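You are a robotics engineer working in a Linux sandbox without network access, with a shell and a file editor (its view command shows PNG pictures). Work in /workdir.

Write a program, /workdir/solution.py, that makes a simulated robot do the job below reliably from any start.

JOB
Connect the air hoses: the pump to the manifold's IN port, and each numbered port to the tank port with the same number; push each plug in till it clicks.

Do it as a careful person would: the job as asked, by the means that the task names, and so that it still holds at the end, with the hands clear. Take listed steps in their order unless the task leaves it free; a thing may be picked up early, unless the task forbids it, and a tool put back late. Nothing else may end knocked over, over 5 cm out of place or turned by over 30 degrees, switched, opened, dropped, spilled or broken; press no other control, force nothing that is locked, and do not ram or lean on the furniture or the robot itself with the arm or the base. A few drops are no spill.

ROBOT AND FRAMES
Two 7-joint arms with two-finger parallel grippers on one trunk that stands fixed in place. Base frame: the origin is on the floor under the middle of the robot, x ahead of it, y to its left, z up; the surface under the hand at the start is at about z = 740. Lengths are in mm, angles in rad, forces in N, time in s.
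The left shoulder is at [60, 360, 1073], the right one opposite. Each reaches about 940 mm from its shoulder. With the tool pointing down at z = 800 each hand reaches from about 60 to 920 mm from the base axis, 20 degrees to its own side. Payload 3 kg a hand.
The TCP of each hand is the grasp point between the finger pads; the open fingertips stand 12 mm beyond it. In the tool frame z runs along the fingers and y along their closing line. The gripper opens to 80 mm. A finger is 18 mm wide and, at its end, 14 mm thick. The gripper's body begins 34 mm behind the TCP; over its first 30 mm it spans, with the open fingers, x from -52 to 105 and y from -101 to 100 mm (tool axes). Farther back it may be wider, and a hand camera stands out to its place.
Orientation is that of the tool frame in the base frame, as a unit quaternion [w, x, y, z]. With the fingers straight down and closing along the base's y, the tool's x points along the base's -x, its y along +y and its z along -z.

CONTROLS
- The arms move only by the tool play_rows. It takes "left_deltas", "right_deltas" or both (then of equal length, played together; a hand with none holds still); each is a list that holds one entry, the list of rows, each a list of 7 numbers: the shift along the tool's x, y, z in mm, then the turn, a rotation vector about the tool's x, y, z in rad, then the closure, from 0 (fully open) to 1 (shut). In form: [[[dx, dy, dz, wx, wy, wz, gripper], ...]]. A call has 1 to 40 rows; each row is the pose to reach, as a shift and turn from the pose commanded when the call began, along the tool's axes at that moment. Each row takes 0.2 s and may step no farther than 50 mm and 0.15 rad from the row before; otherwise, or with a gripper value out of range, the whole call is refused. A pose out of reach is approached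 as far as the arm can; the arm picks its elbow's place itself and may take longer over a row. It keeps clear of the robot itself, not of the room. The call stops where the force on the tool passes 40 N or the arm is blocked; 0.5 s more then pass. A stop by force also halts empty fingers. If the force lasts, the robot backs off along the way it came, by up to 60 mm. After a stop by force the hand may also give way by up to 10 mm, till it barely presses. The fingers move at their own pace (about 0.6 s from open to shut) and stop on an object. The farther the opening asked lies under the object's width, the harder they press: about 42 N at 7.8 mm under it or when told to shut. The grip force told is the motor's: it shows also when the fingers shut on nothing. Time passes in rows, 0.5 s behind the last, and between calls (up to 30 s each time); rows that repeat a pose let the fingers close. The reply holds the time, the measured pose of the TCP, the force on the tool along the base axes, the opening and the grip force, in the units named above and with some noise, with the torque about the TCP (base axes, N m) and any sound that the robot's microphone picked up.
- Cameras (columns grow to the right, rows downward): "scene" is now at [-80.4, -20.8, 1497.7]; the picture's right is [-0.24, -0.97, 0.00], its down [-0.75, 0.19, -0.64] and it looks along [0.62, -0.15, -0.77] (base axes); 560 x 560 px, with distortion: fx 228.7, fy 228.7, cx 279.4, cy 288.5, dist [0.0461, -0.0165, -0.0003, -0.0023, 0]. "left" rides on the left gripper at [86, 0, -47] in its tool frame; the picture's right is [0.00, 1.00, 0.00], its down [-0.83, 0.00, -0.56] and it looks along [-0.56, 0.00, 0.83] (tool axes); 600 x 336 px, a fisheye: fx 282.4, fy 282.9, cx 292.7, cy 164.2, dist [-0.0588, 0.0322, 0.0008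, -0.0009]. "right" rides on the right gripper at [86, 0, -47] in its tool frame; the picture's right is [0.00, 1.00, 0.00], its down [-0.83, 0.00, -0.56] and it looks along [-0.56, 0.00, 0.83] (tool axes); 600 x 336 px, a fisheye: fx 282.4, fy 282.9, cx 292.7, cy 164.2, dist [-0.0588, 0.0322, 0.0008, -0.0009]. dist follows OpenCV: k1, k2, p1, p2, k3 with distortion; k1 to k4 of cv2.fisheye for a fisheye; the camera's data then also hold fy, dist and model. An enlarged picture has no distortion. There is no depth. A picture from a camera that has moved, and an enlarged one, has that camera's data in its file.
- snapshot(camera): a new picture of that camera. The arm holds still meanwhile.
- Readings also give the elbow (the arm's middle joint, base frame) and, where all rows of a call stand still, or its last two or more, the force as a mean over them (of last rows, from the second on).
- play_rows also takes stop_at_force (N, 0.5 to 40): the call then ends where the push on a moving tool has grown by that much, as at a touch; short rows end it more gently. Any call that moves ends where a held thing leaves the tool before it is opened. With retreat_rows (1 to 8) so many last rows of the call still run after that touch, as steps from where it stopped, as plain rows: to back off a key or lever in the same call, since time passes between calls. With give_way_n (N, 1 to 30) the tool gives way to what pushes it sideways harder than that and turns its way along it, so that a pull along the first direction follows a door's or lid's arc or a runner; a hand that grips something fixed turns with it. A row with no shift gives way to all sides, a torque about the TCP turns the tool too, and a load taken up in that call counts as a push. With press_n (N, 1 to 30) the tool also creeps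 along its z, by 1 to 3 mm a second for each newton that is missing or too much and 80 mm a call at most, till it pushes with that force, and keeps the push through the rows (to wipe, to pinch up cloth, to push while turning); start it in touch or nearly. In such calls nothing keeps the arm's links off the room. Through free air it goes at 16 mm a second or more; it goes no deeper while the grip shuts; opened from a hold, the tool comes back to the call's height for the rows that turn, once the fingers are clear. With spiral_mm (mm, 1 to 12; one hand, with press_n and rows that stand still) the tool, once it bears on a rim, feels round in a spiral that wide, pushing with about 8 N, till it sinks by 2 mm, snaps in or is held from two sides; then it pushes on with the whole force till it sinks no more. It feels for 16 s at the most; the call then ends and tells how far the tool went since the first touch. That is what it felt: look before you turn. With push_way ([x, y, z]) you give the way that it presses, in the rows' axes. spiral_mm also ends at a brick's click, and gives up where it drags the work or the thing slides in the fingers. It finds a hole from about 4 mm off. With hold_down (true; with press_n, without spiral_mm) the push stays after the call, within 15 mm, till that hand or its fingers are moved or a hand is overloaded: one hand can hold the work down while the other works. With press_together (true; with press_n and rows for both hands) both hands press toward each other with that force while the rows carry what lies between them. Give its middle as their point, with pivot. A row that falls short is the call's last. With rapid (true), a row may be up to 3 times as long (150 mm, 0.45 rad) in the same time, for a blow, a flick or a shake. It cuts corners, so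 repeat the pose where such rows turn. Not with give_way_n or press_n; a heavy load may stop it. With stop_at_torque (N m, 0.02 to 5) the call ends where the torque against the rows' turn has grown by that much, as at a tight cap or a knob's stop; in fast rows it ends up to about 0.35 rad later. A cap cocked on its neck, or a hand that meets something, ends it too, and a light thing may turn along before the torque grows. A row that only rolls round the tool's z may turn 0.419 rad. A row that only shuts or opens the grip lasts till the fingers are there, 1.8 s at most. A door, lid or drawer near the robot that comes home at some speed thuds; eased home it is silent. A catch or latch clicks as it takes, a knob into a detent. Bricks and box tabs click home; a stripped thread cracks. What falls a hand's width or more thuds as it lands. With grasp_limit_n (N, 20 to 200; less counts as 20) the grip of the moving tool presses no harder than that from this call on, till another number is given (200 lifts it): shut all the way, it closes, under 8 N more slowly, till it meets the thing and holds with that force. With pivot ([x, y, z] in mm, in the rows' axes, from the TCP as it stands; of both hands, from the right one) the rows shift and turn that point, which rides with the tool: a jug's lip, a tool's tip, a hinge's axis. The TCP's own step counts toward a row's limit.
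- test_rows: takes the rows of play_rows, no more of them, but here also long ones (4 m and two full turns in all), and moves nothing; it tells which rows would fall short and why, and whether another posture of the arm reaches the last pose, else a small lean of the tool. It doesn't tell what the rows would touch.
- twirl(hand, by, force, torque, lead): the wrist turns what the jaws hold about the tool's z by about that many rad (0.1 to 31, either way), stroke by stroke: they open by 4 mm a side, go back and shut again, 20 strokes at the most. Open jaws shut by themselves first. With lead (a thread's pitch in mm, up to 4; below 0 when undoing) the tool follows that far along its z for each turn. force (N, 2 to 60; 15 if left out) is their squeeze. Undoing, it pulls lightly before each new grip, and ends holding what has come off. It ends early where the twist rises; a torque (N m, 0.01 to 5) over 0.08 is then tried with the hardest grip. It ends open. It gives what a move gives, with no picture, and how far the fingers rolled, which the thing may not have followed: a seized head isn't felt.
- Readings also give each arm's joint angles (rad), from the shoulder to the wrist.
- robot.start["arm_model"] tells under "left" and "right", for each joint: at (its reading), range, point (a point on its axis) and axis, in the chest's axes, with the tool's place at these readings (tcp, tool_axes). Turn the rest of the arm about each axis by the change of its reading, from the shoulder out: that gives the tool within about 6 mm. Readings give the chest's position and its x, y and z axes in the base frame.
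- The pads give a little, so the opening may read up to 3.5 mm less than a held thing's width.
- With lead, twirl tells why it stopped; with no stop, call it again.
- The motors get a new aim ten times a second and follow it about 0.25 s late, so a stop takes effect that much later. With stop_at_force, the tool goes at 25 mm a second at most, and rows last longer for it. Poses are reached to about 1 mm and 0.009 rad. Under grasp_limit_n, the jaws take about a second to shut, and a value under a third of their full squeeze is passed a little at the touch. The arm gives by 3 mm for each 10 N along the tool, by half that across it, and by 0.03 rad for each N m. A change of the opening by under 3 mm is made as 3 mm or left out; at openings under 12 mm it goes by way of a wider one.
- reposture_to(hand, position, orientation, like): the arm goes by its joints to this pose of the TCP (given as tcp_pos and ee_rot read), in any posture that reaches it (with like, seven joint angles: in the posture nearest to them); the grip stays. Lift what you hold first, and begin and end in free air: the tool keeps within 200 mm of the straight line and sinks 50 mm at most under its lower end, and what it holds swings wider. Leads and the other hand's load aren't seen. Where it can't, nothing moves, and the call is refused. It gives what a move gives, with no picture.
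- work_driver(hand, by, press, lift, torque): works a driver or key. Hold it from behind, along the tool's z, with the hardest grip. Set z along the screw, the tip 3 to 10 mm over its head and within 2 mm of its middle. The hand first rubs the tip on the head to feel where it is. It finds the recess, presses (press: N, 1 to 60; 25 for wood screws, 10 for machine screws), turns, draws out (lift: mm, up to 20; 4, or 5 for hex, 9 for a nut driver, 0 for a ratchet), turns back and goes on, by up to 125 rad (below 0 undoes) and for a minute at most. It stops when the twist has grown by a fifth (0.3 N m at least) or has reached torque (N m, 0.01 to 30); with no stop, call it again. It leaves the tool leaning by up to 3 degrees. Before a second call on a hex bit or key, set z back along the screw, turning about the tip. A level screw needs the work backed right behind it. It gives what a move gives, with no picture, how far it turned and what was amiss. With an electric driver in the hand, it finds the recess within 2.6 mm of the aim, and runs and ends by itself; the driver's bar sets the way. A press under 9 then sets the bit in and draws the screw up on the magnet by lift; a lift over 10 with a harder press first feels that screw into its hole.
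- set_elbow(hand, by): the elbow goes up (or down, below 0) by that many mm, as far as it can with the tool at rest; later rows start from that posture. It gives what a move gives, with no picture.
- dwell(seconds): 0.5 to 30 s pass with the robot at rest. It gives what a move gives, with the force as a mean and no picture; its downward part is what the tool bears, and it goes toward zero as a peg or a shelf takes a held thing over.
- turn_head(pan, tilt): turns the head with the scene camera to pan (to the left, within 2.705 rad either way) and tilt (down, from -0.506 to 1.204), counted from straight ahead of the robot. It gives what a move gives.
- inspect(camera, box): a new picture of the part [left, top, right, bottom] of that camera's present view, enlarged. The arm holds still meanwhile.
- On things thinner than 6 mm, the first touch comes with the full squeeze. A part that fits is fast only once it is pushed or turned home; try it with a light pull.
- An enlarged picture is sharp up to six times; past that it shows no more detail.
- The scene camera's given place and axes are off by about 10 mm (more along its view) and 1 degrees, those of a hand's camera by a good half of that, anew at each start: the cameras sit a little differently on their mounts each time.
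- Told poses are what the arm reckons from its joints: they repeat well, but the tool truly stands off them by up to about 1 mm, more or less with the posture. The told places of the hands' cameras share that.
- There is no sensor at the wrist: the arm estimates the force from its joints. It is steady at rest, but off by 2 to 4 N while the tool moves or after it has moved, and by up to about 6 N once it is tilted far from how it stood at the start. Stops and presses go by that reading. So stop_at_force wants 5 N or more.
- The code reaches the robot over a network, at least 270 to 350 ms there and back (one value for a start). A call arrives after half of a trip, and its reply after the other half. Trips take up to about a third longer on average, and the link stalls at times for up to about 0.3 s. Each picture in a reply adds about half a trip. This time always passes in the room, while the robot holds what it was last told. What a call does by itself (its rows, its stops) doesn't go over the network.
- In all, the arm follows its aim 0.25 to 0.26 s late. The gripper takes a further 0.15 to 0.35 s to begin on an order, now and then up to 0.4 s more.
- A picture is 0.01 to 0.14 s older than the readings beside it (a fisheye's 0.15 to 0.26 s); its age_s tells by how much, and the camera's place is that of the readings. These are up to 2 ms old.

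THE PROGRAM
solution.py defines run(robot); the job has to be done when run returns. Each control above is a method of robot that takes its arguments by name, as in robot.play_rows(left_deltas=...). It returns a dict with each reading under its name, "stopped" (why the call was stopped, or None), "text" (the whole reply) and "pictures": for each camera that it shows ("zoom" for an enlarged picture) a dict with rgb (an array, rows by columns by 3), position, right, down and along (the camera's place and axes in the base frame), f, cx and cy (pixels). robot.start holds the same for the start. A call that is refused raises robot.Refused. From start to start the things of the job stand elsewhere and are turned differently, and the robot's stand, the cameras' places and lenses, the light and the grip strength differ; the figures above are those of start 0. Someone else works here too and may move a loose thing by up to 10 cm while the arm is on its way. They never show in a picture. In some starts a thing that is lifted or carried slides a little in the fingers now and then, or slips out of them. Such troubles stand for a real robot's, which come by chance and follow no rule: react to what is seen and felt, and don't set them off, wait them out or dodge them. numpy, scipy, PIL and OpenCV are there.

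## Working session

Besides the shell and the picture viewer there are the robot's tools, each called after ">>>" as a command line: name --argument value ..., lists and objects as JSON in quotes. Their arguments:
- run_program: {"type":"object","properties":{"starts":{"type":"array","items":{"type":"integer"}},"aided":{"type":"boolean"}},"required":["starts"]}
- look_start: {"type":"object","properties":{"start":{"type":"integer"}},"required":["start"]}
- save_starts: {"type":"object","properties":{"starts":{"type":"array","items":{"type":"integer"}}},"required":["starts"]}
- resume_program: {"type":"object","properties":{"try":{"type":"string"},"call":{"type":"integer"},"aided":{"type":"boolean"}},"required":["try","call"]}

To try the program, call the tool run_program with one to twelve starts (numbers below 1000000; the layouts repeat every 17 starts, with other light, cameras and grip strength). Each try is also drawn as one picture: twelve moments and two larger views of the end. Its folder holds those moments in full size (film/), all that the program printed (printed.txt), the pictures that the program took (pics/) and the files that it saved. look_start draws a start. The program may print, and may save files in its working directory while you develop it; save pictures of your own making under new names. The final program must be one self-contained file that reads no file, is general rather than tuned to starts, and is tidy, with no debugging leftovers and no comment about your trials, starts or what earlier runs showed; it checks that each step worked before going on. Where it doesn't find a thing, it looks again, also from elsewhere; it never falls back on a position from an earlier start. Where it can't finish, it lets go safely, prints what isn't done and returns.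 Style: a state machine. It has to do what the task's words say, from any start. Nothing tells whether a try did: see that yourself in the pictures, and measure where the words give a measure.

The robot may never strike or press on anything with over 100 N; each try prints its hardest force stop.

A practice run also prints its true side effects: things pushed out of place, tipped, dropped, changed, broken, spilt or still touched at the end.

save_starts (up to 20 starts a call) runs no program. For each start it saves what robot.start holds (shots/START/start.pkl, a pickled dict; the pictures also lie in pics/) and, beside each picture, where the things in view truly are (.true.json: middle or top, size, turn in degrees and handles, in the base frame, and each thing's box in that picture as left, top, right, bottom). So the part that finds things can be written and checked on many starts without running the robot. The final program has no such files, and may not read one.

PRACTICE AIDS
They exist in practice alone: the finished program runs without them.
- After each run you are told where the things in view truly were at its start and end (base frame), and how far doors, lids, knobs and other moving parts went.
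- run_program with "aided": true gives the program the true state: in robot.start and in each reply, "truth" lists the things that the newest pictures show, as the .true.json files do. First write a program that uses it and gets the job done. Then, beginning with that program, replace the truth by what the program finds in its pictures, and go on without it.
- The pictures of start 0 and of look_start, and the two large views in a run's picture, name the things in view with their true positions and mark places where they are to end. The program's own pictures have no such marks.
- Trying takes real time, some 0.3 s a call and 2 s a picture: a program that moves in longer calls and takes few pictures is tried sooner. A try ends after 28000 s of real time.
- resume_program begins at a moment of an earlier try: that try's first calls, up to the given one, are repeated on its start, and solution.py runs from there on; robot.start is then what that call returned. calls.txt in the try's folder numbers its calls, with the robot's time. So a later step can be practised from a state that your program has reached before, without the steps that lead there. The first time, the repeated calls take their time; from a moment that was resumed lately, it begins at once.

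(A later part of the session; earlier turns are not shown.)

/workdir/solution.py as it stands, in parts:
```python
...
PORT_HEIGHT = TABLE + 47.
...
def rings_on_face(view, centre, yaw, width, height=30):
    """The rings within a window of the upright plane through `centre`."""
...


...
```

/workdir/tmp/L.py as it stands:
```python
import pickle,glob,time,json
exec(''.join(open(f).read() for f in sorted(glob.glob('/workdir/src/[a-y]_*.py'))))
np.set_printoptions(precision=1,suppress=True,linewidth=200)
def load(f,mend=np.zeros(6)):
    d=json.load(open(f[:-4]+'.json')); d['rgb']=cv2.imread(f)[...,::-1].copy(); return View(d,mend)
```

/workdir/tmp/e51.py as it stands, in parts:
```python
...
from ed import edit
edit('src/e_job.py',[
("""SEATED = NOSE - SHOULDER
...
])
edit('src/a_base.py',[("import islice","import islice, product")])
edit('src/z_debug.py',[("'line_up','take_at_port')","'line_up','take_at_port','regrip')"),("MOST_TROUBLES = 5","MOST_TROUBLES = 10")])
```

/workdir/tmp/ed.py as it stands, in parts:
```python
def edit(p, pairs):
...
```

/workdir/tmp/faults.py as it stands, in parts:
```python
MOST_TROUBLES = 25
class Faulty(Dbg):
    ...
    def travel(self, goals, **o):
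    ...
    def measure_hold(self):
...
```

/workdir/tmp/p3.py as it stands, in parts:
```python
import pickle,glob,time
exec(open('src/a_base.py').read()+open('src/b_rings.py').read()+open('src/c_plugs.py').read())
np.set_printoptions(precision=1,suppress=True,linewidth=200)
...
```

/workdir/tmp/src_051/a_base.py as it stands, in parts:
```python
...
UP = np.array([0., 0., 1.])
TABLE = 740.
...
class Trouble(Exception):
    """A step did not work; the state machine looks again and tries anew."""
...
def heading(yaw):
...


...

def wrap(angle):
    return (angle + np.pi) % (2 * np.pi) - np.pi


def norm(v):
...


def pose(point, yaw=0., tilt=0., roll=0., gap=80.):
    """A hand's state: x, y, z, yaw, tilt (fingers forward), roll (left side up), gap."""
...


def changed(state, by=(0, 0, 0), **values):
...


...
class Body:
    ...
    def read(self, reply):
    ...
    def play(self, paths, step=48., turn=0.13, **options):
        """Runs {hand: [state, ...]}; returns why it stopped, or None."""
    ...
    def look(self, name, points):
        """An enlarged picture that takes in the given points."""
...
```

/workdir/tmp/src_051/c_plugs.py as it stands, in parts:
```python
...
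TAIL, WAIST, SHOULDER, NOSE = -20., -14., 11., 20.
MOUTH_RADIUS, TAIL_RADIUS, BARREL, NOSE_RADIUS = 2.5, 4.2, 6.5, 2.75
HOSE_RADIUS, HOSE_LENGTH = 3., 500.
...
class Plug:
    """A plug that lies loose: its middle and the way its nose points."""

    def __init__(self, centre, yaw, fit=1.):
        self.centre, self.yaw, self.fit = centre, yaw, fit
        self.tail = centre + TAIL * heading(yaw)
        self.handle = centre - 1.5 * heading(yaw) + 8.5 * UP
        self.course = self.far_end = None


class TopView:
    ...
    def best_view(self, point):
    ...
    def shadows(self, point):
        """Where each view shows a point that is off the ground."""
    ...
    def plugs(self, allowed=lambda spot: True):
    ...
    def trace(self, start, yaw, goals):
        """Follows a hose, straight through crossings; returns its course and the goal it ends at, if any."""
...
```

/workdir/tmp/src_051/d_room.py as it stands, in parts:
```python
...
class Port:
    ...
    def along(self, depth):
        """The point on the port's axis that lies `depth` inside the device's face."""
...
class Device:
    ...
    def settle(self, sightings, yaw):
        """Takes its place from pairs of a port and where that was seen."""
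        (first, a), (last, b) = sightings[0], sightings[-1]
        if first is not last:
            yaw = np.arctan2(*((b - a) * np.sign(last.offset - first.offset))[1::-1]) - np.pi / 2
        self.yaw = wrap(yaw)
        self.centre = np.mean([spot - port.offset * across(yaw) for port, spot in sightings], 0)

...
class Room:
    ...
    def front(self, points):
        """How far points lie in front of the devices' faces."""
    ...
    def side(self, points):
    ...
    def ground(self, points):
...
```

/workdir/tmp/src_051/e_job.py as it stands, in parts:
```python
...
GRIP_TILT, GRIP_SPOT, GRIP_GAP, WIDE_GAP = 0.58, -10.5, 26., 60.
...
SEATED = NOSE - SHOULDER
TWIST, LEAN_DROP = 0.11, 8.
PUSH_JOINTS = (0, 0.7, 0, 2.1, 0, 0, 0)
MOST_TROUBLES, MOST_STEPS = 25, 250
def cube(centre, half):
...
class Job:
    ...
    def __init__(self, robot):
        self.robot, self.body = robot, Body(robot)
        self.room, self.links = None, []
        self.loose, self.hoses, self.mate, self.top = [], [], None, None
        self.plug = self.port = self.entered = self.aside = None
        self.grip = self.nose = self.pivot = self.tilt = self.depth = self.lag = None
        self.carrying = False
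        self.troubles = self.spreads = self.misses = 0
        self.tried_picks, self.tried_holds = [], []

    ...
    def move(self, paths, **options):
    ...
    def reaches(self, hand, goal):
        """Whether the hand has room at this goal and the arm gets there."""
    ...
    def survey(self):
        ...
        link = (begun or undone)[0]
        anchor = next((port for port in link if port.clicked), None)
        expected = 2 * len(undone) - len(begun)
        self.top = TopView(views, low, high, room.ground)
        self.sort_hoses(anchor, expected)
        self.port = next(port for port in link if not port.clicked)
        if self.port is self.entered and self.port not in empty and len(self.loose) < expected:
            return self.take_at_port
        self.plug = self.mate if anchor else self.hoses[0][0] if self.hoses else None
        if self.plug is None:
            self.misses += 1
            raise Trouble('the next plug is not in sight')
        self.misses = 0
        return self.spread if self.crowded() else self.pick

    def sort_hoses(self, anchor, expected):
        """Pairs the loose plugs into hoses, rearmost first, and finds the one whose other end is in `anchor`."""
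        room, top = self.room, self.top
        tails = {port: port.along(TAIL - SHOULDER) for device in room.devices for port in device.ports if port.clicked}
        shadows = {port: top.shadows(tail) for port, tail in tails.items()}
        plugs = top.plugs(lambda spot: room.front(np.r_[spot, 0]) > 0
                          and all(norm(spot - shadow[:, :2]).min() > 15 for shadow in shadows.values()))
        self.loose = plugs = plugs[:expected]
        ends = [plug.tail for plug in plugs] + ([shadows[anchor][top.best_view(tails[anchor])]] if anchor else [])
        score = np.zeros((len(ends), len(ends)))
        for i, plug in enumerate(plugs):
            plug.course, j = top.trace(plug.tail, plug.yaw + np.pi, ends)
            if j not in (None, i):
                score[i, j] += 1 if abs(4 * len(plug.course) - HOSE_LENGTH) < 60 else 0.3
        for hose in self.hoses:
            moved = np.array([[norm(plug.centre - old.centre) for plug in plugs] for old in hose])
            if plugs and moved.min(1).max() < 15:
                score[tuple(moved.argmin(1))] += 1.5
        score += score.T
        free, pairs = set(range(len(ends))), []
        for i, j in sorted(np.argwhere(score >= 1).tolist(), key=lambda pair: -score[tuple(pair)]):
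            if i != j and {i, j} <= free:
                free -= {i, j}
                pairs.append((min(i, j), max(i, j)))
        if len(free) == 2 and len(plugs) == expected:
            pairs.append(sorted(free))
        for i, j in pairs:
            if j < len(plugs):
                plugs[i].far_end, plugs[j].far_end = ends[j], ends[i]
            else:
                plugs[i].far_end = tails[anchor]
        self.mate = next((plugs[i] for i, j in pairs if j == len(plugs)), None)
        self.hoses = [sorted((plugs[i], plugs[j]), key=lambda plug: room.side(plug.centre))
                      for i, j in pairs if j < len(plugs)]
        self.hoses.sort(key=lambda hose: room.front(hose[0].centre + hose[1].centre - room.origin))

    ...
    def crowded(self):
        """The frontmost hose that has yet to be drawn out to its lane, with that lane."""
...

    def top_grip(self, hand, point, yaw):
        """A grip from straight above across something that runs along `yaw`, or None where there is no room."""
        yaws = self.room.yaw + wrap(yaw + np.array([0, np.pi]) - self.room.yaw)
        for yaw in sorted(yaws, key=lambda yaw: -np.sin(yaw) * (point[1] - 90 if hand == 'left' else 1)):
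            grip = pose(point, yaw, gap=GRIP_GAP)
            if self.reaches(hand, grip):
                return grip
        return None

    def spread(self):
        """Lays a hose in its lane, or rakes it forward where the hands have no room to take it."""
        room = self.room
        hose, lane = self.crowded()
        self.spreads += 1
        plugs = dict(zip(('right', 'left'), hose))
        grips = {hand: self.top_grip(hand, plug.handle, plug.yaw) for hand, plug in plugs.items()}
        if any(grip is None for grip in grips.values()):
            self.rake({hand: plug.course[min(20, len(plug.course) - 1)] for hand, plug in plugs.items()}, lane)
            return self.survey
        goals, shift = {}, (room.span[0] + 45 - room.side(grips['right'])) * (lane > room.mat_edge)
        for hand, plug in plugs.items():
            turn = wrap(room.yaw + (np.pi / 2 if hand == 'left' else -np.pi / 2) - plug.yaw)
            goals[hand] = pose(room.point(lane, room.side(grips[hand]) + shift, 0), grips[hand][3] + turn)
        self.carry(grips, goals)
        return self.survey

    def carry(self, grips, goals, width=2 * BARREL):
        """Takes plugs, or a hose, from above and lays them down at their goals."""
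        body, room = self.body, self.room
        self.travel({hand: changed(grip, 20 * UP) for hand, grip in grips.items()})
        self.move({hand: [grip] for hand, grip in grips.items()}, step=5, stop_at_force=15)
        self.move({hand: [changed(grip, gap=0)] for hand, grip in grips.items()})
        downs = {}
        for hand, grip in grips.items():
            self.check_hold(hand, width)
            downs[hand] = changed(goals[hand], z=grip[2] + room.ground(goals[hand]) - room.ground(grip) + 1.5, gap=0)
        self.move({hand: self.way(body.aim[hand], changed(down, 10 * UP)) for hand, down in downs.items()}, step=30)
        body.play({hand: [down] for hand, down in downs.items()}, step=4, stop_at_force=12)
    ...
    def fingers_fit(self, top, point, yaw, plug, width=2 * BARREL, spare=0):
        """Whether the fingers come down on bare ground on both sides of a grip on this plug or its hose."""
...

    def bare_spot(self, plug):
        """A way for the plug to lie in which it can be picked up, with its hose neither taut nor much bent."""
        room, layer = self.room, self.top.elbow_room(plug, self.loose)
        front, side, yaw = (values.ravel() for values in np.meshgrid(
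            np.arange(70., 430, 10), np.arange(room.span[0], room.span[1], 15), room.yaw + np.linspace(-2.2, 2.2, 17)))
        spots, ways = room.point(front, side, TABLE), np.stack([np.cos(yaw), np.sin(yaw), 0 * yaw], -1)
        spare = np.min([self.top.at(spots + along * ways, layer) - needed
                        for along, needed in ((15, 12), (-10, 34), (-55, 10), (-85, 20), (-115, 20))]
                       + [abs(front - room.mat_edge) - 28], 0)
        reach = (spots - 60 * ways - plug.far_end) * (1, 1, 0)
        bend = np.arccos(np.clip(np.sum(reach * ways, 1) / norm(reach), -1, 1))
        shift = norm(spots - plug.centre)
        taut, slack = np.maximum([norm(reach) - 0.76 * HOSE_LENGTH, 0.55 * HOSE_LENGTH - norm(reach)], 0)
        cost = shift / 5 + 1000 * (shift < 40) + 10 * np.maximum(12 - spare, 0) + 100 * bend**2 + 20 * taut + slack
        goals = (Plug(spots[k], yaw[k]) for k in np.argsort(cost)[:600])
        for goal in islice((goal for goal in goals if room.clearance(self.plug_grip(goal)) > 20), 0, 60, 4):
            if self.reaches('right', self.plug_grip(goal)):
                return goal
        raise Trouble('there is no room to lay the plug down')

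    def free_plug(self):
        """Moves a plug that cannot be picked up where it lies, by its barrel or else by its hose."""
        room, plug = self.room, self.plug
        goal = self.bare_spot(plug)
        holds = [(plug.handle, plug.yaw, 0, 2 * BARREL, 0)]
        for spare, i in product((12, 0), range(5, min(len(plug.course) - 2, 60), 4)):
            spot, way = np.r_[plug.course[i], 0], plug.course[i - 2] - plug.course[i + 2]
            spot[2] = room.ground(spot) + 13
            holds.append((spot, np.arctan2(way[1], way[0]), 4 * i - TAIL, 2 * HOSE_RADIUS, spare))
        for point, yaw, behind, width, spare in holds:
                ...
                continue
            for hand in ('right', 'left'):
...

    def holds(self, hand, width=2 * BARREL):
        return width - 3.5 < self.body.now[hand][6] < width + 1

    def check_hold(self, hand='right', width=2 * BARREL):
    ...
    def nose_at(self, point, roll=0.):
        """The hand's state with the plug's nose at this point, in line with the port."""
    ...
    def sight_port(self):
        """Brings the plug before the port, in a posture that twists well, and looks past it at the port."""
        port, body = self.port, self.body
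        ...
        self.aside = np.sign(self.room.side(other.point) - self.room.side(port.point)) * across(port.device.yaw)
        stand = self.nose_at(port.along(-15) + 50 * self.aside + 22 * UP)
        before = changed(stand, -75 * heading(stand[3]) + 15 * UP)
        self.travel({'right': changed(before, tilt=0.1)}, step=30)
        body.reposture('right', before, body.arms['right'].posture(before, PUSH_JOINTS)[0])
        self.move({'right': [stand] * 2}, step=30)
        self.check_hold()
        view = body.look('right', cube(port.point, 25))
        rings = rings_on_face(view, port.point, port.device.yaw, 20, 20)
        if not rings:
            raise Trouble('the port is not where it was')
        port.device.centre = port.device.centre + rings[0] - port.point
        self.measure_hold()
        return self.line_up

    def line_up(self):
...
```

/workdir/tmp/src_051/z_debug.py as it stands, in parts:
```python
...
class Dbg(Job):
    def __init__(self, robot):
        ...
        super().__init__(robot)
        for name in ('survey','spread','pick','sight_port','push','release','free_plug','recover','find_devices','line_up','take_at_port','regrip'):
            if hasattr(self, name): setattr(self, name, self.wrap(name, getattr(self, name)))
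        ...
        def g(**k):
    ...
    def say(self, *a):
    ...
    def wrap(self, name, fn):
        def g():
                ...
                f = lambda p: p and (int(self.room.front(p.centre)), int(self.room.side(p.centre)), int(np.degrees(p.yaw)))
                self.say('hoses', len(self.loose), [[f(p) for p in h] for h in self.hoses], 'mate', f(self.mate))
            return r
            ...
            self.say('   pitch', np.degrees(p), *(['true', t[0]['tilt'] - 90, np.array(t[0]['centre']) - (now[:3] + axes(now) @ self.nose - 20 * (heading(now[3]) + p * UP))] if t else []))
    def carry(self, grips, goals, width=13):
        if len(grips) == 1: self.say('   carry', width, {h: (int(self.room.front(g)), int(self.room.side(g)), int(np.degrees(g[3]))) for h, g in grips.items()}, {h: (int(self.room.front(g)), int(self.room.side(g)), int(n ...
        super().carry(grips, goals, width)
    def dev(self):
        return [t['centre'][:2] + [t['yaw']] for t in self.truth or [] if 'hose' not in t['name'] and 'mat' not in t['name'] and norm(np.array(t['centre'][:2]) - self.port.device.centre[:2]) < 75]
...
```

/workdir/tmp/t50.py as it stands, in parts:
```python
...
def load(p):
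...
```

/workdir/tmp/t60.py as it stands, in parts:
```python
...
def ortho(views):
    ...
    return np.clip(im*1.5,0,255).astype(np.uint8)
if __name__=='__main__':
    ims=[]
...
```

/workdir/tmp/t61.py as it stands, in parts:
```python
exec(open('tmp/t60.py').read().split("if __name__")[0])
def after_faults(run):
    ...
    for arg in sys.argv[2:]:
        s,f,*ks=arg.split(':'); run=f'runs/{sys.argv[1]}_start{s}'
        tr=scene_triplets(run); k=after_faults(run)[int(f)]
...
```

View /workdir/tmp/m.png

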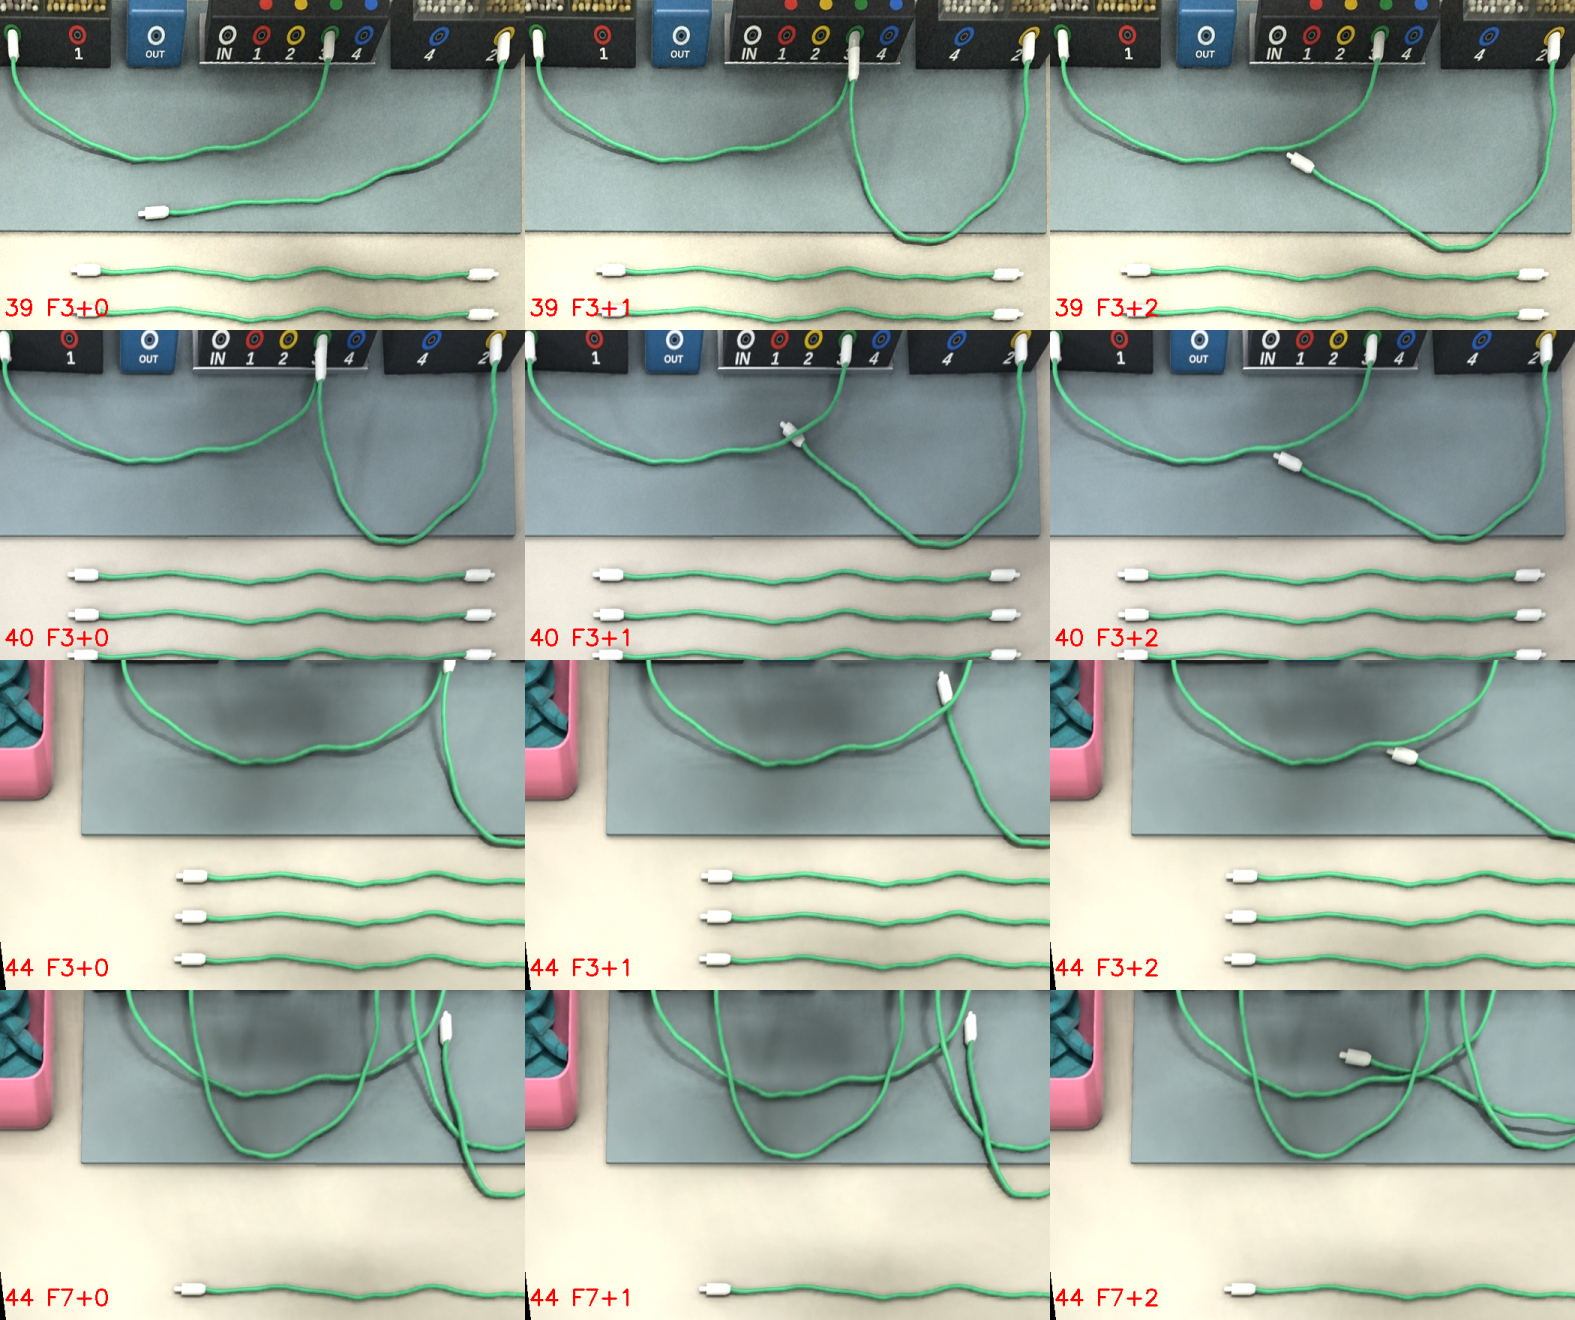

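```bash
cd /workdir && cat tmp/ed.py && cat > tmp/e60.py <<'E'
import sys; sys.path.insert(0,'tmp')
from ed import edit
edit('src/c_plugs.py',[
("        self.course = self.far_end = None\n","        self.course = self.other = None\n"),
])
edit('src/e_job.py',[
("""        self.loose, self.hoses, self.mate, self.top = [], [], None, None
""","""        self.loose, self.hoses, self.fixed, self.top = [], [], None, None
"""),
("""        self.plug = self.mate if anchor else self.hoses[0][0] if self.hoses else None
        if self.plug is None:
            self.misses += 1
            raise Trouble('the next plug is not in sight')
        self.misses = 0
        return self.spread if self.crowded() else self.pick
""","""        self.plug = self.fixed.other if anchor else self.hoses[0][0] if self.hoses else None
        if self.plug is None and (self.misses != 2 or not (anchor or self.loose)):
            self.misses = (self.misses + 1) % 4
            raise Trouble('the next plug is not in sight')
        self.misses = 0
        if self.plug is None:
            self.plug = (self.fixed or self.loose[0]).hidden_other()
            return self.swing_out
        return self.spread if self.crowded() else self.pick
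"""),
("""        ends = [plug.tail for plug in plugs] + ([shadows[anchor][top.best_view(tails[anchor])]] if anchor else [])
""","""        ends, self.fixed = [plug.tail for plug in plugs], None
        if anchor:
            ends.append(shadows[anchor][top.best_view(tails[anchor])])
            self.fixed = Plug(anchor.along(-SHOULDER), anchor.device.yaw)
            self.fixed.course = top.trace(ends[-1], self.fixed.yaw + np.pi, ends[:-1])[0]
"""),
("""        for i, j in pairs:
            if j < len(plugs):
                plugs[i].far_end, plugs[j].far_end = ends[j], ends[i]
            else:
                plugs[i].far_end = tails[anchor]
        self.mate = next((plugs[i] for i, j in pairs if j == len(plugs)), None)
""","""        for i, j in pairs:
            other = plugs[j] if j < len(plugs) else self.fixed
            plugs[i].other, other.other = other, plugs[i]
"""),
('''    def top_grip(self, hand, point, yaw):
        """A grip from straight above across something that runs along `yaw`, or None where there is no room."""
        yaws = self.room.yaw + wrap(yaw + np.array([0, np.pi]) - self.room.yaw)
        for yaw in sorted(yaws, key=lambda yaw: -np.sin(yaw) * (point[1] - 90 if hand == 'left' else 1)):
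            grip = pose(point, yaw, gap=GRIP_GAP)
            if self.reaches(hand, grip):
                return grip
        return None
''','''    def top_grips(self, hand, point, yaw, gap=GRIP_GAP):
        """The grips from straight above, across something that runs along `yaw`, for which there is room."""
        yaws = self.room.yaw + wrap(yaw + np.array([0, np.pi]) - self.room.yaw)
        yaws = sorted(yaws, key=lambda yaw: -np.sin(yaw) * (point[1] - 90 if hand == 'left' else 1))
        return (grip for grip in (pose(point, yaw, gap=gap) for yaw in yaws) if self.reaches(hand, grip))
'''),
("grips = {hand: self.top_grip(hand, plug.handle, plug.yaw) for hand, plug in plugs.items()}",
 "grips = {hand: next(self.top_grips(hand, plug.handle, plug.yaw), None) for hand, plug in plugs.items()}"),
('''        self.carry(grips, goals)
        return self.survey

    def carry(self, grips, goals, width=2 * BARREL):
        """Takes plugs, or a hose, from above and lays them down at their goals."""
        body, room = self.body, self.room
        self.travel({hand: changed(grip, 20 * UP) for hand, grip in grips.items()})
        self.move({hand: [grip] for hand, grip in grips.items()}, step=5, stop_at_force=15)
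        self.move({hand: [changed(grip, gap=0)] for hand, grip in grips.items()})
        downs = {}
        for hand, grip in grips.items():
            self.check_hold(hand, width)
            downs[hand] = changed(goals[hand], z=grip[2] + room.ground(goals[hand]) - room.ground(grip) + 1.5, gap=0)
''','''        self.take(grips, 2 * BARREL)
        self.lay(grips, goals)
        return self.survey

    def take(self, grips, width):
        """Takes plugs, or a hose, from above."""
        self.travel({hand: changed(grip, 20 * UP) for hand, grip in grips.items()})
        self.body.play({hand: [grip] for hand, grip in grips.items()}, step=5, stop_at_force=15)
        self.move({hand: [changed(self.body.aim[hand], gap=0)] for hand in grips})
        for hand in grips:
            self.check_hold(hand, width)

    def lay(self, grips, goals):
        """Lays down at the goals what was taken with these grips."""
        body, room = self.body, self.room
        downs = {hand: changed(goal, z=grips[hand][2] + room.ground(goal) - room.ground(grips[hand]) + 1.5, gap=0)
                 for hand, goal in goals.items()}
'''),
("    def bare_spot(self, plug):","    def bare_spot(self, plug, least_front=0):"),
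("reach = (spots - 60 * ways - plug.far_end) * (1, 1, 0)","reach = (spots - 60 * ways - plug.other.tail) * (1, 1, 0)"),
("""        goals = (Plug(spots[k], yaw[k]) for k in np.argsort(cost)[:600])
""","""        cost += np.maximum(least_front - front, 0) / 2
        goals = (Plug(spots[k], yaw[k]) for k in np.argsort(cost)[:600])
"""),
])
s=open('src/e_job.py').read()
a=s.index("    def free_plug(self):"); b=s.index("    def holds(self, hand")
s=s[:a]+'''    def untried(self, point):
        return all(norm(point - earlier) > 8 for earlier in self.tried_holds)

    def free_plug(self):
        """Takes a plug that cannot be picked up where it lies from above, and lays it in the open."""
        plug = self.plug
        if self.untried(plug.handle) and self.fingers_fit(self.top, plug.handle, plug.yaw, plug):
            goal = self.bare_spot(plug)
            for hand in ('right', 'left'):
                for grip in self.top_grips(hand, plug.handle, plug.yaw):
                    down = pose(goal.centre + 20 * UP, grip[3] + wrap(goal.yaw - plug.yaw), gap=GRIP_GAP)
                    if self.reaches(hand, down):
                        self.tried_holds.append(plug.handle)
                        self.take({hand: grip}, 2 * BARREL)
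                        self.lay({hand: grip}, {hand: down})
                        return self.survey
        return self.swing_out

    def hose_holds(self, plug):
        """Where the plug's hose can be taken: the point, its heading, the length up to the plug and the room to spare.

        The hose is followed only part of the way from either end, so that it is not mistaken for another.
        """
        near, far = plug.course, plug.other.course
        spots = [(near[i], near[i - 2] - near[i + 2], 4 * i) for i in range(5, min(len(near) - 2, 30), 3) if plug.fit]
        spots += [(far[i], far[i + 2] - far[i - 2], HOSE_LENGTH - 4 * i) for i in range(min(len(far) - 3, 90), 48, -2)]
        for spare, (spot, way, length) in product((12, 0), spots):
            point, yaw = np.r_[spot, self.room.ground(np.r_[spot, 0]) + 13], np.arctan2(way[1], way[0])
            if self.untried(point) and self.fingers_fit(self.top, point, yaw, plug, 2 * HOSE_RADIUS, spare):
                yield point, yaw, length, spare

    def swing_out(self):
        """Lifts a plug by its hose till it hangs free, and swings it out into the open."""
        plug = self.plug
        end = plug.other.tail
        outward = bearing(self.bare_spot(plug, 300).centre - end)
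        for point, yaw, length, spare in self.hose_holds(plug):
            height = TABLE + min(70 + 0.8 * length, 210)
            leash = np.sqrt((0.88 * (HOSE_LENGTH - length))**2 - (height - PORT_HEIGHT)**2)
            turn = wrap(outward - yaw)
            turn += np.clip(turn / 2, -SPRING_BACK, SPRING_BACK)
            for hand in ('right', 'left'):
                for grip in self.top_grips(hand, point, yaw, GRIP_GAP + 2 * spare):
                    lifted = pose(end + min(leash, norm(point - end)) * heading(bearing(point - end)), grip[3], gap=0)
                    swung = pose(end + leash * heading(outward), grip[3] + turn, gap=0)
                    lifted[2] = swung[2] = height
                    down = changed(swung, -0.2 * length * heading(outward), z=TABLE + 20)
                    if all(self.reaches(hand, state) for state in (lifted, swung, down)):
                        self.tried_holds.append(point)
                        self.take({hand: grip}, 2 * HOSE_RADIUS)
                        path = self.way(self.body.aim[hand], lifted) + self.way(lifted, swung)
                        snagged = self.body.play({hand: path}, step=20, stop_at_force=10)
                        self.lay({hand: grip}, {hand: grip if snagged else down})
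                        return self.survey
        self.tried_holds = []
        raise Trouble('neither the plug nor its hose can be gripped')

'''+s[b:]
open('src/e_job.py','w').write(s)
edit('src/e_job.py',[
("TWIST, LEAN_DROP = 0.11, 8.\n","TWIST, LEAN_DROP, SPRING_BACK = 0.11, 8., 0.5\n"),
("yaw = np.r_[spot, self.room.ground(np.r_[spot, 0]) + 13], np.arctan2(way[1], way[0])","yaw = np.r_[spot, self.room.ground(np.r_[spot, 0]) + 13], bearing(way)"),
('''        stand = self.nose_at(port.along(-15) + 50 * self.aside + 22 * UP)
        before = changed(stand, -75 * heading(stand[3]) + 15 * UP)
''','''        stands = [self.nose_at(port.along(-15) + side * self.aside + 22 * UP) for side in (50, 72, 25, 0)]
        before = changed(stands[0], -75 * heading(port.device.yaw) + 15 * UP)
'''),
('''        self.move({'right': [stand] * 2}, step=30)
        self.check_hold()
        view = body.look('right', cube(port.point, 25))
        rings = rings_on_face(view, port.point, port.device.yaw, 20, 20)
        if not rings:
            raise Trouble('the port is not where it was')
        port.device.centre = port.device.centre + rings[0] - port.point
        self.measure_hold()
        return self.line_up
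''','''        for stand in stands:
            self.move({'right': [stand] * 2}, step=30)
            self.check_hold()
            rings = rings_on_face(body.look('right', cube(port.point, 25)), port.point, port.device.yaw, 20, 20)
            if rings:
                port.device.centre = port.device.centre + rings[0] - port.point
                self.measure_hold()
                return self.line_up
        raise Trouble('the port is not in sight')
'''),
('''        """Brings the plug before the port, in a posture that twists well, and looks past it at the port."""''',
 '''        """Brings the plug before the port, in a posture that twists well, and looks past its hose at the port."""'''),
])
edit('src/a_base.py',[("def wrap(angle):","def bearing(way):\n    return np.arctan2(way[1], way[0])\n\n\ndef wrap(angle):")])
edit('src/d_room.py',[("yaw = np.arctan2(*((b - a) * np.sign(last.offset - first.offset))[1::-1]) - np.pi / 2","yaw = bearing((b - a) * np.sign(last.offset - first.offset)) - np.pi / 2")])
edit('src/c_plugs.py',[
('''    """A plug that lies loose: its middle and the way its nose points."""''','''    """A plug: its middle, the way its nose points, its hose's course, and the plug at the hose's other end."""'''),
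("        self.course = self.other = None\n",'''        self.course = self.other = None

    def hidden_other(self):
        """Stands in for the plug at the other end, where the hose's course runs out."""
        course = self.course[:int(HOSE_LENGTH / 4)][::-1]
        plug = Plug(np.r_[course[0], TABLE], self.yaw + np.pi, fit=0)
        plug.course, plug.other = course, self
        return plug
''')])
edit('src/z_debug.py',[
("'take_at_port','regrip')","'take_at_port','regrip','swing_out')"),
("f(self.mate)","f(self.fixed and self.fixed.other)"),
('''    def carry(self, grips, goals, width=13):
        if len(grips) == 1: self.say('   carry', width, {h: (int(self.room.front(g)), int(self.room.side(g)), int(np.degrees(g[3]))) for h, g in grips.items()}, {h: (int(self.room.front(g)), int(self.room.side(g)), int(np.degrees(g[3]))) for h, g in goals.items()})
        super().carry(grips, goals, width)
''','''    def fs(self, grips): return {h: (int(self.room.front(g)), int(self.room.side(g)), int(g[2]), int(np.degrees(g[3])), int(g[6])) for h, g in grips.items()}
    def take(self, grips, width):
        if len(grips) == 1: self.say('   take', width, self.fs(grips))
        super().take(grips, width)
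    def lay(self, grips, goals):
        if len(grips) == 1:
            self.say('   lay', self.fs({h: self.body.now[h] for h in grips}), self.fs(goals))
            self.body.look('scene', cube(self.body.now[next(iter(grips))][:3] - 60 * UP, 260))
        super().lay(grips, goals)
'''),
])
E
python3 tmp/e60.py && sed -i 's/^MOST_TROUBLES = 25/MOST_TROUBLES = 12/' tmp/faults.py && bash tmp/mkx.sh faults "DROP_BEFORE=(); DROP_STAND=(3,7); LOSE=()" && python3 -m pyflakes solution.py; grep -n "far_end\|\.mate\|top_grip(\|carry(" src/*.py; awk 'length>120' src/[a-y]*.py
```

```text
def edit(p, pairs):
    s=open(p).read()
    for a,b in pairs:
        assert s.count(a)==1,(a,s.count(a))
        s=s.replace(a,b)
    open(p,'w').write(s)
python3.13: No module named pyflakes
```

>>> run_program --starts '[36,39,43,44]' --aided true

```text
start 36: the program ran to its end; ended at 1182 s after 578 calls; force stops 0; side effects: none; picture: runs/055_start36/film.png
truly, at the start (base frame, mm): green air hose middle [727.0, -130.0, 748.0]; hose plug middle [727.0, 139.0, 751.0], turned -101.0 degrees; hose plug middle [727.0, -399.0, 751.0], turned -6.0 degrees; green air hose middle [689.0, -230.0, 748.0]; hose plug middle [689.0, 39.0, 751.0], turned -95.0 degrees; hose plug middle [689.0, -499.0, 751.0], turned -5.0 degrees; green air hose middle [651.0, -130.0, 748.0]; hose plug middle [651.0, 139.0, 751.0], turned -129.0 degrees; hose plug middle [651.0, -399.0, 751.0], turned -4.0 degrees; green air hose middle [613.0, -230.0, 748.0]; hose plug middle [613.0, 39.0, 751.0], turned -30.0 degrees; hose plug middle [613.0, -499.0, 751.0], turned -5.0 degrees; green air hose middle [575.0, -130.0, 748.0]; hose plug middle [575.0, 139.0, 751.0], turned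 -30.0 degrees; hose plug middle [575.0, -399.0, 751.0], turned -5.0 degrees; blue and yellow twin tank middle [822.0, -455.0, 822.0], turned -90.0 degrees
truly, at the end (base frame, mm): green air hose middle [699.0, -74.0, 763.0]; hose plug middle [771.0, 136.0, 787.0], turned -66.0 degrees; hose plug middle [783.0, -275.0, 787.0], turned 105.0 degrees; green air hose middle [650.0, -366.0, 763.0]; hose plug middle [781.0, -232.0, 786.0], turned -74.0 degrees; hose plug middle [770.0, -498.0, 786.0], turned -167.0 degrees; green air hose middle [646.0, -72.0, 763.0]; hose plug middle [771.0, 53.0, 786.0], turned -50.0 degrees; hose plug middle [779.0, -188.0, 786.0], turned 107.0 degrees; green air hose middle [640.0, -358.0, 764.0]; hose plug middle [786.0, -320.0, 786.0], turned 80.0 degrees; hose plug middle [768.0, -415.0, 786.0], turned 136.0 degrees; green air hose middle [637.0, -109.0, 766.0]; hose plug middle [770.0, -49.0, 788.0], turned 103.0 degrees; hose plug middle [777.0, -145.0, 787.0], turned 100.0 degrees; grey rubber mat middle [719.0, -180.0, 742.0], turned -90.0 degrees
sight_port: injected drop
sight_port: injected drop
pick: the plug is not where it was
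pick: the plug is not where it was
all five hoses are connected, and each plug has clicked

start 39: the program ran to its end; ended at 1229 s after 608 calls; force stops 0; side effects: none; picture: runs/055_start39/film.png
truly, at the start (base frame, mm): green air hose middle [678.0, -127.0, 748.0]; hose plug middle [682.0, 142.0, 751.0], turned -165.0 degrees; hose plug middle [674.0, -396.0, 752.0], turned -33.0 degrees; green air hose middle [638.0, -226.0, 748.0]; hose plug middle [642.0, 43.0, 751.0], turned -165.0 degrees; hose plug middle [634.0, -496.0, 752.0], turned -33.0 degrees; green air hose middle [602.0, -126.0, 748.0]; hose plug middle [606.0, 143.0, 751.0], turned -165.0 degrees; hose plug middle [598.0, -395.0, 751.0], turned -10.0 degrees; green air hose middle [562.0, -225.0, 748.0]; hose plug middle [566.0, 44.0, 751.0], turned -157.0 degrees; hose plug middle [559.0, -495.0, 751.0], turned -10.0 degrees; green air hose middle [526.0, -125.0, 748.0]; hose plug middle [530.0, 144.0, 751.0], turned -156.0 degrees; hose plug middle [522.0, -394.0, 751.0], turned -10.0 degrees; green and red twin tank middle [776.0, 97.0, 822.0], turned -91.0 degrees
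truly, at the end (base frame, mm): green air hose middle [638.0, -63.0, 763.0]; hose plug middle [725.0, 139.0, 787.0], turned 85.0 degrees; hose plug middle [724.0, -268.0, 786.0], turned 97.0 degrees; green air hose middle [597.0, -360.0, 763.0]; hose plug middle [725.0, -225.0, 786.0], turned 81.0 degrees; hose plug middle [718.0, -495.0, 786.0], turned 100.0 degrees; green air hose middle [596.0, -65.0, 762.0]; hose plug middle [724.0, 56.0, 786.0], turned -42.0 degrees; hose plug middle [726.0, -181.0, 786.0], turned 103.0 degrees; green air hose middle [585.0, -364.0, 764.0]; hose plug middle [723.0, -312.0, 786.0], turned -84.0 degrees; hose plug middle [719.0, -412.0, 787.0], turned 109.0 degrees; green air hose middle [588.0, -93.0, 767.0]; hose plug middle [723.0, -46.0, 788.0], turned -100.0 degrees; hose plug middle [726.0, -138.0, 787.0], turned -97.0 degrees; air manifold middle [772.0, -225.0, 776.0], turned -91.0 degrees
find_devices: 9 ports are in sight, not ten
sight_port: injected drop
sight_port: injected drop
all five hoses are connected, and each plug has clicked

start 43: the program ran to its end; ended at 1132 s after 573 calls; force stops 0; side effects: none; picture: runs/055_start43/film.png
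truly, at the start (base frame, mm): green air hose middle [733.0, -138.0, 748.0]; hose plug middle [730.0, 131.0, 751.0], turned -164.0 degrees; hose plug middle [736.0, -407.0, 752.0], turned -32.0 degrees; green air hose middle [696.0, -238.0, 748.0]; hose plug middle [694.0, 31.0, 751.0], turned -163.0 degrees; hose plug middle [699.0, -508.0, 752.0], turned -32.0 degrees; green air hose middle [657.0, -139.0, 748.0]; hose plug middle [654.0, 130.0, 751.0], turned -163.0 degrees; hose plug middle [660.0, -408.0, 751.0], turned -8.0 degrees; green air hose middle [620.0, -239.0, 748.0]; hose plug middle [618.0, 30.0, 751.0], turned -156.0 degrees; hose plug middle [623.0, -508.0, 751.0], turned -9.0 degrees; green air hose middle [581.0, -140.0, 748.0]; hose plug middle [578.0, 130.0, 751.0], turned -154.0 degrees; hose plug middle [584.0, -409.0, 751.0], turned -9.0 degrees; green and red twin tank middle [826.0, 88.0, 822.0], turned -89.0 degrees
truly, at the end (base frame, mm): green air hose middle [692.0, -76.0, 762.0]; hose plug middle [776.0, 130.0, 787.0], turned 87.0 degrees; hose plug middle [782.0, -278.0, 786.0], turned 101.0 degrees; green air hose middle [656.0, -372.0, 763.0]; hose plug middle [781.0, -235.0, 786.0], turned 80.0 degrees; hose plug middle [781.0, -504.0, 786.0], turned 100.0 degrees; green air hose middle [649.0, -75.0, 763.0]; hose plug middle [776.0, 47.0, 786.0], turned 77.0 degrees; hose plug middle [781.0, -191.0, 786.0], turned 101.0 degrees; green air hose middle [644.0, -376.0, 764.0]; hose plug middle [782.0, -322.0, 786.0], turned -84.0 degrees; hose plug middle [780.0, -421.0, 787.0], turned 116.0 degrees; green air hose middle [642.0, -111.0, 766.0]; hose plug middle [776.0, -55.0, 787.0], turned 98.0 degrees; hose plug middle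 [780.0, -148.0, 787.0], turned 97.0 degrees; grey rubber mat middle [726.0, -188.0, 742.0], turned -89.0 degrees
sight_port: injected drop
sight_port: injected drop
all five hoses are connected, and each plug has clicked

start 44: the program ran to its end; ended at 1244 s after 612 calls; force stops 0; side effects: none; picture: runs/055_start44/film.png
truly, at the start (base frame, mm): green air hose middle [735.0, -242.0, 748.0]; hose plug middle [736.0, 28.0, 751.0], turned -164.0 degrees; hose plug middle [734.0, -511.0, 752.0], turned -33.0 degrees; green air hose middle [696.0, -341.0, 748.0]; hose plug middle [697.0, -72.0, 751.0], turned -164.0 degrees; hose plug middle [695.0, -611.0, 752.0], turned -33.0 degrees; green air hose middle [659.0, -241.0, 748.0]; hose plug middle [660.0, 28.0, 751.0], turned -164.0 degrees; hose plug middle [658.0, -511.0, 751.0], turned -9.0 degrees; green air hose middle [620.0, -341.0, 748.0]; hose plug middle [621.0, -72.0, 751.0], turned -157.0 degrees; hose plug middle [619.0, -610.0, 751.0], turned -10.0 degrees; green air hose middle [583.0, -241.0, 748.0]; hose plug middle [584.0, 28.0, 751.0], turned -155.0 degrees; hose plug middle [582.0, -510.0, 751.0], turned -10.0 degrees; green and red twin tank middle [831.0, -17.0, 822.0], turned -90.0 degrees
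truly, at the end (base frame, mm): green air hose middle [695.0, -178.0, 764.0]; hose plug middle [782.0, 26.0, 787.0], turned -84.0 degrees; hose plug middle [786.0, -382.0, 786.0], turned -104.0 degrees; green air hose middle [648.0, -459.0, 765.0]; hose plug middle [786.0, -339.0, 786.0], turned -77.0 degrees; hose plug middle [765.0, -600.0, 786.0], turned -112.0 degrees; green air hose middle [654.0, -177.0, 763.0]; hose plug middle [780.0, -57.0, 786.0], turned 76.0 degrees; hose plug middle [786.0, -295.0, 786.0], turned 106.0 degrees; green air hose middle [647.0, -451.0, 770.0]; hose plug middle [787.0, -427.0, 786.0], turned -87.0 degrees; hose plug middle [769.0, -516.0, 786.0], turned 98.0 degrees; green air hose middle [646.0, -218.0, 767.0]; hose plug middle [779.0, -160.0, 788.0], turned 105.0 degrees; hose plug middle [785.0, -252.0, 787.0], turned 101.0 degrees; grey rubber mat middle [727.0, -291.0, 742.0], turned -90.0 degrees
sight_port: injected drop
swing_out: the right hand has lost its hold
survey: the next plug is not in sight
sight_port: injected drop
pick: the plug is not where it was
pick: the plug is not where it was
all five hoses are connected, and each plug has clicked
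```

```bash
cd /workdir && cat > tmp/rec.py <<'E'
import sys,glob,re
for run in sorted(glob.glob(f'runs/{sys.argv[1]}_start*')):
    print('==',run); on=False
    for l in open(run+'/log.txt'):
        l=l.rstrip()
        if 'FAULT' in l or l.startswith('!!'): on=True
        if l.startswith('>> sight_port') or l.startswith('>> push'): on=False
        if not on and 'STOP' not in l and 'HEARD' not in l: continue
        if l.startswith('>>') : 
            if 'survey' in l: print('  s',l.split()[2],end=' ')
            continue
        if l.startswith('hoses'): print(l[:8],l[l.index('mate'):]); continue
        print(l[:110] if not l.startswith('!!') else l[:70])
E
python3 tmp/rec.py 055
```

```text
== runs/055_start36
   FAULT 3
!! Trouble('injected drop') [ 730.8 -276.7  848.8   -0.     0.6   -0. 
  s 222 hoses 7  mate (0, -43, 8)
   take 6.0 {'right': (74, -54, 758, 11, 50)}
   lay {'right': (201, 75, 854, 144, 4)} {'right': (196, 65, 760, 144, 0)}
  s 239 hoses 7  mate (221, 126, 118)
   FAULT 7
!! Trouble('injected drop') [ 745.6 -369.8  848.1    0.     0.6   -0. 
  s 409 hoses 3  mate (32, -73, -3)
   take 6.0 {'right': (251, -130, 753, 75, 50)}
   lay {'right': (247, -131, 942, 75, 4)} {'right': (251, -130, 753, 75, 50)}
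  s 426 hoses 3  mate (53, -9, 26)
!! Trouble('the plug is not where it was') [ 737.1 -228.8  840.2    0.
  s 436 hoses 3  mate (53, -9, 26)
!! Trouble('the plug is not where it was') [ 736.7 -228.5  841.     0.
  s 446 hoses 3  mate (53, -9, 26)
   take 6.0 {'right': (233, -98, 753, 26, 50)}
   lay {'right': (228, 19, 920, 162, 4)} {'right': (207, 0, 760, 162, 0)}
  s 463 hoses 3  mate (376, 129, 120)
== runs/055_start39
!! Trouble('9 ports are in sight, not ten') [ 649.6 -200.8 1050.     0
cal [ 2.3 -0.7  4. ] [-0.1  0.2  0.3]
  s 32    repost 34 right
hoses 10 mate None
  s 45    repost 47 left
hoses 10 mate None
  s 58 hoses 10 mate None
  s 70    repost 72 left
hoses 10 mate None
  s 78 hoses 10 mate None
  s 85    repost 87 left
hoses 10 mate None
   FAULT 3
!! Trouble('injected drop') [ 682.  -275.7  848.1   -0.     0.6   -0. 
  s 231 hoses 7  mate (0, -56, -9)
   take 6.0 {'right': (75, -56, 758, 5, 50)}
   lay {'right': (200, 76, 854, 144, 4)} {'right': (196, 65, 760, 144, 0)}
  s 250 hoses 7  mate (227, 118, 130)
   take 13.0 {'right': (226, 117, 755, 130, 26)}
   lay {'right': (226, 117, 757, 129, 11)} {'right': (180, 123, 760, 109, 26)}
  s 274 hoses 7  mate (179, 130, 105)
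   FAULT 7
!! Trouble('injected drop') [ 682.5 -363.5  847.5   -0.     0.6    0. 
  s 447 hoses 3  mate (52, -51, 4)
   take 6.0 {'right': (233, -110, 753, 35, 50)}
   lay {'right': (233, 12, 921, 163, 4)} {'right': (212, -6, 760, 163, 0)}
  s 469 hoses 3  mate (405, 46, -165)
   take 6.0 {'right': (366, 55, 753, 12, 50)}
   lay {'right': (359, 70, 824, -64, 4)} {'right': (356, 67, 760, -64, 0)}
  s 488    repost 490 right
hoses 3  mate (403, 124, 156)
== runs/055_start43
   FAULT 3
!! Trouble('injected drop') [ 742.  -285.6  847.5    0.     0.6   -0. 
  s 216 hoses 7  mate (-5, -54, 1)
   take 6.0 {'right': (81, -54, 758, 6, 50)}
   lay {'right': (196, 64, 864, 145, 4)} {'right': (189, 52, 760, 145, 0)}
  s 235 hoses 7  mate (232, 121, 131)
   take 13.0 {'right': (231, 120, 755, 131, 26)}
   lay {'right': (231, 121, 757, 131, 11)} {'right': (180, 122, 760, 110, 26)}
  s 261 hoses 7  mate (179, 129, 108)
   FAULT 7
!! Trouble('injected drop') [ 744.3 -373.5  847.9    0.     0.6   -0. 
  s 432 hoses 3  mate (45, -59, 2)
   take 6.0 {'right': (237, -106, 753, 35, 50)}
   lay {'right': (233, 13, 921, 165, 4)} {'right': (214, -5, 760, 165, 0)}
  s 449 hoses 3  mate (439, 57, -177)
   take 13.0 {'right': (437, 57, 755, 2, 26)}
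   lay {'right': (437, 57, 755, 2, 11)} {'right': (360, 92, 760, -53, 26)}
  s 465 hoses 3  mate (372, 162, 122)
== runs/055_start44
   FAULT 3
!! Trouble('injected drop') [ 741.6 -388.8  847.5    0.     0.6   -0. 
  s 235 hoses 7  mate (-7, -60, 0)
   take 6.0 {'right': (80, -63, 758, 7, 50)}
!! Trouble('the right hand has lost its hold') [ 704.3 -401.6  758.4  
  s 249 !! Trouble('the next plug is not in sight') [ 650.  -199.4 1050.2    0
  s 253    HEARD 257 ['heard: thud']
hoses 7  mate (204, 181, 79)
   FAULT 7
!! Trouble('injected drop') [ 744.4 -476.9  846.9    0.     0.6   -0. 
  s 434 hoses 3  mate (45, -41, 0)
   take 6.0 {'right': (256, -116, 753, 82, 26)}
   lay {'right': (191, -11, 948, 162, 4)} {'right': (165, -35, 760, 162, 0)}
  s 451 hoses 3  mate (134, -43, -21)
!! Trouble('the plug is not where it was') [ 671.9 -390.8  822.2   -0.
  s 462 hoses 3  mate (134, -43, -21)
!! Trouble('the plug is not where it was') [ 672.1 -390.5  821.6   -0.
  s 472 hoses 3  mate (134, -43, -21)
   take 6.0 {'right': (203, -12, 758, -20, 50)}
   lay {'right': (311, 88, 853, 166, 4)} {'right': (303, 80, 760, 166, 0)}
  s 493 hoses 3  mate (362, 101, 163)
```

```bash
cd /workdir && python3 - <<'E'
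import glob,json,numpy as np
for s,lo,hi in ((44,235,275),(44,440,520),(36,410,480)):
    print(s,[(int(f.split('/')[-1].split('_')[0]),int(json.load(open(f))['position'][2]),int(json.load(open(f))['f'])) for f in sorted(glob.glob(f'runs/055_start{s}/pics/*_zoom.json')) if lo<=int(f.split('/')[-1].split('_')[0])<=hi])
E
```

```text
44 [(253, 1500, 957), (254, 1500, 1246), (255, 1500, 1265), (261, 894, 644), (273, 811, 1279)]
44 [(441, 788, 1395), (464, 1500, 957), (465, 1500, 1246), (466, 1500, 1265), (472, 890, 701), (483, 811, 1282), (488, 1500, 957), (489, 1500, 1246), (490, 1500, 1265), (501, 1500, 938), (507, 1500, 957), (508, 1500, 1246), (509, 1500, 1265), (514, 894, 690), (517, 1500, 957), (518, 1500, 1246), (519, 1500, 1265)]
36 [(415, 811, 1345), (416, 812, 1333), (418, 788, 1338), (438, 1500, 1085), (439, 1500, 1249), (440, 1500, 1239), (445, 890, 792), (456, 812, 1330), (462, 1500, 1085), (463, 1500, 1249), (464, 1500, 1239), (474, 1500, 936), (479, 1500, 1085), (480, 1500, 1249)]
```

```bash
cd /workdir && cat > tmp/t62.py <<'E'
exec(open('tmp/t60.py').read().split("if __name__")[0])
def pics(run):
    out=[]
    for f in glob.glob(run+'/pics/*_zoom.json'):
        d=json.load(open(f)); out.append((int(f.split('/')[-1].split('_')[0]),f[:-5]+'.png',d))
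    return sorted(out,key=lambda t:t[0])
def scenes(run):
    ps=[p for p in pics(run) if p[2]['position'][2]>1400]; groups=[]
    for p in ps:
        if groups and p[0]==groups[-1][-1][0]+1 and len(groups[-1])<3: groups[-1].append(p)
        else: groups.append([p])
    return groups
if __name__=='__main__':
    ims=[]
    for arg in sys.argv[2:]:
        s,lo,hi=map(int,arg.split(':')); run=f'runs/{sys.argv[1]}_start{s}'
        for g in scenes(run):
            if not lo<=g[0][0]<=hi: continue
            if len(g)==3: im=cv2.resize(ortho([load(p[1]) for p in g])[:,60:860],(480,282),interpolation=cv2.INTER_AREA)
            else:
                im=np.zeros((282,480,3),np.uint8); im[:,:282]=cv2.resize(load(g[0][1]).rgb,(282,282),interpolation=cv2.INTER_AREA)
            cv2.putText(im,f'{s} {g[0][0]}',(5,270),0,.8,(255,0,0),2); ims.append(im)
    ims+=[ims[0]*0]*(-len(ims)%4)
    cv2.imwrite('tmp/m.png',np.vstack([np.hstack(ims[i:i+4]) for i in range(0,len(ims),4)])[...,::-1])
E
python3 tmp/t62.py 055 44:275:330 44:480:560 36:460:530
```

```text
(no output)
```

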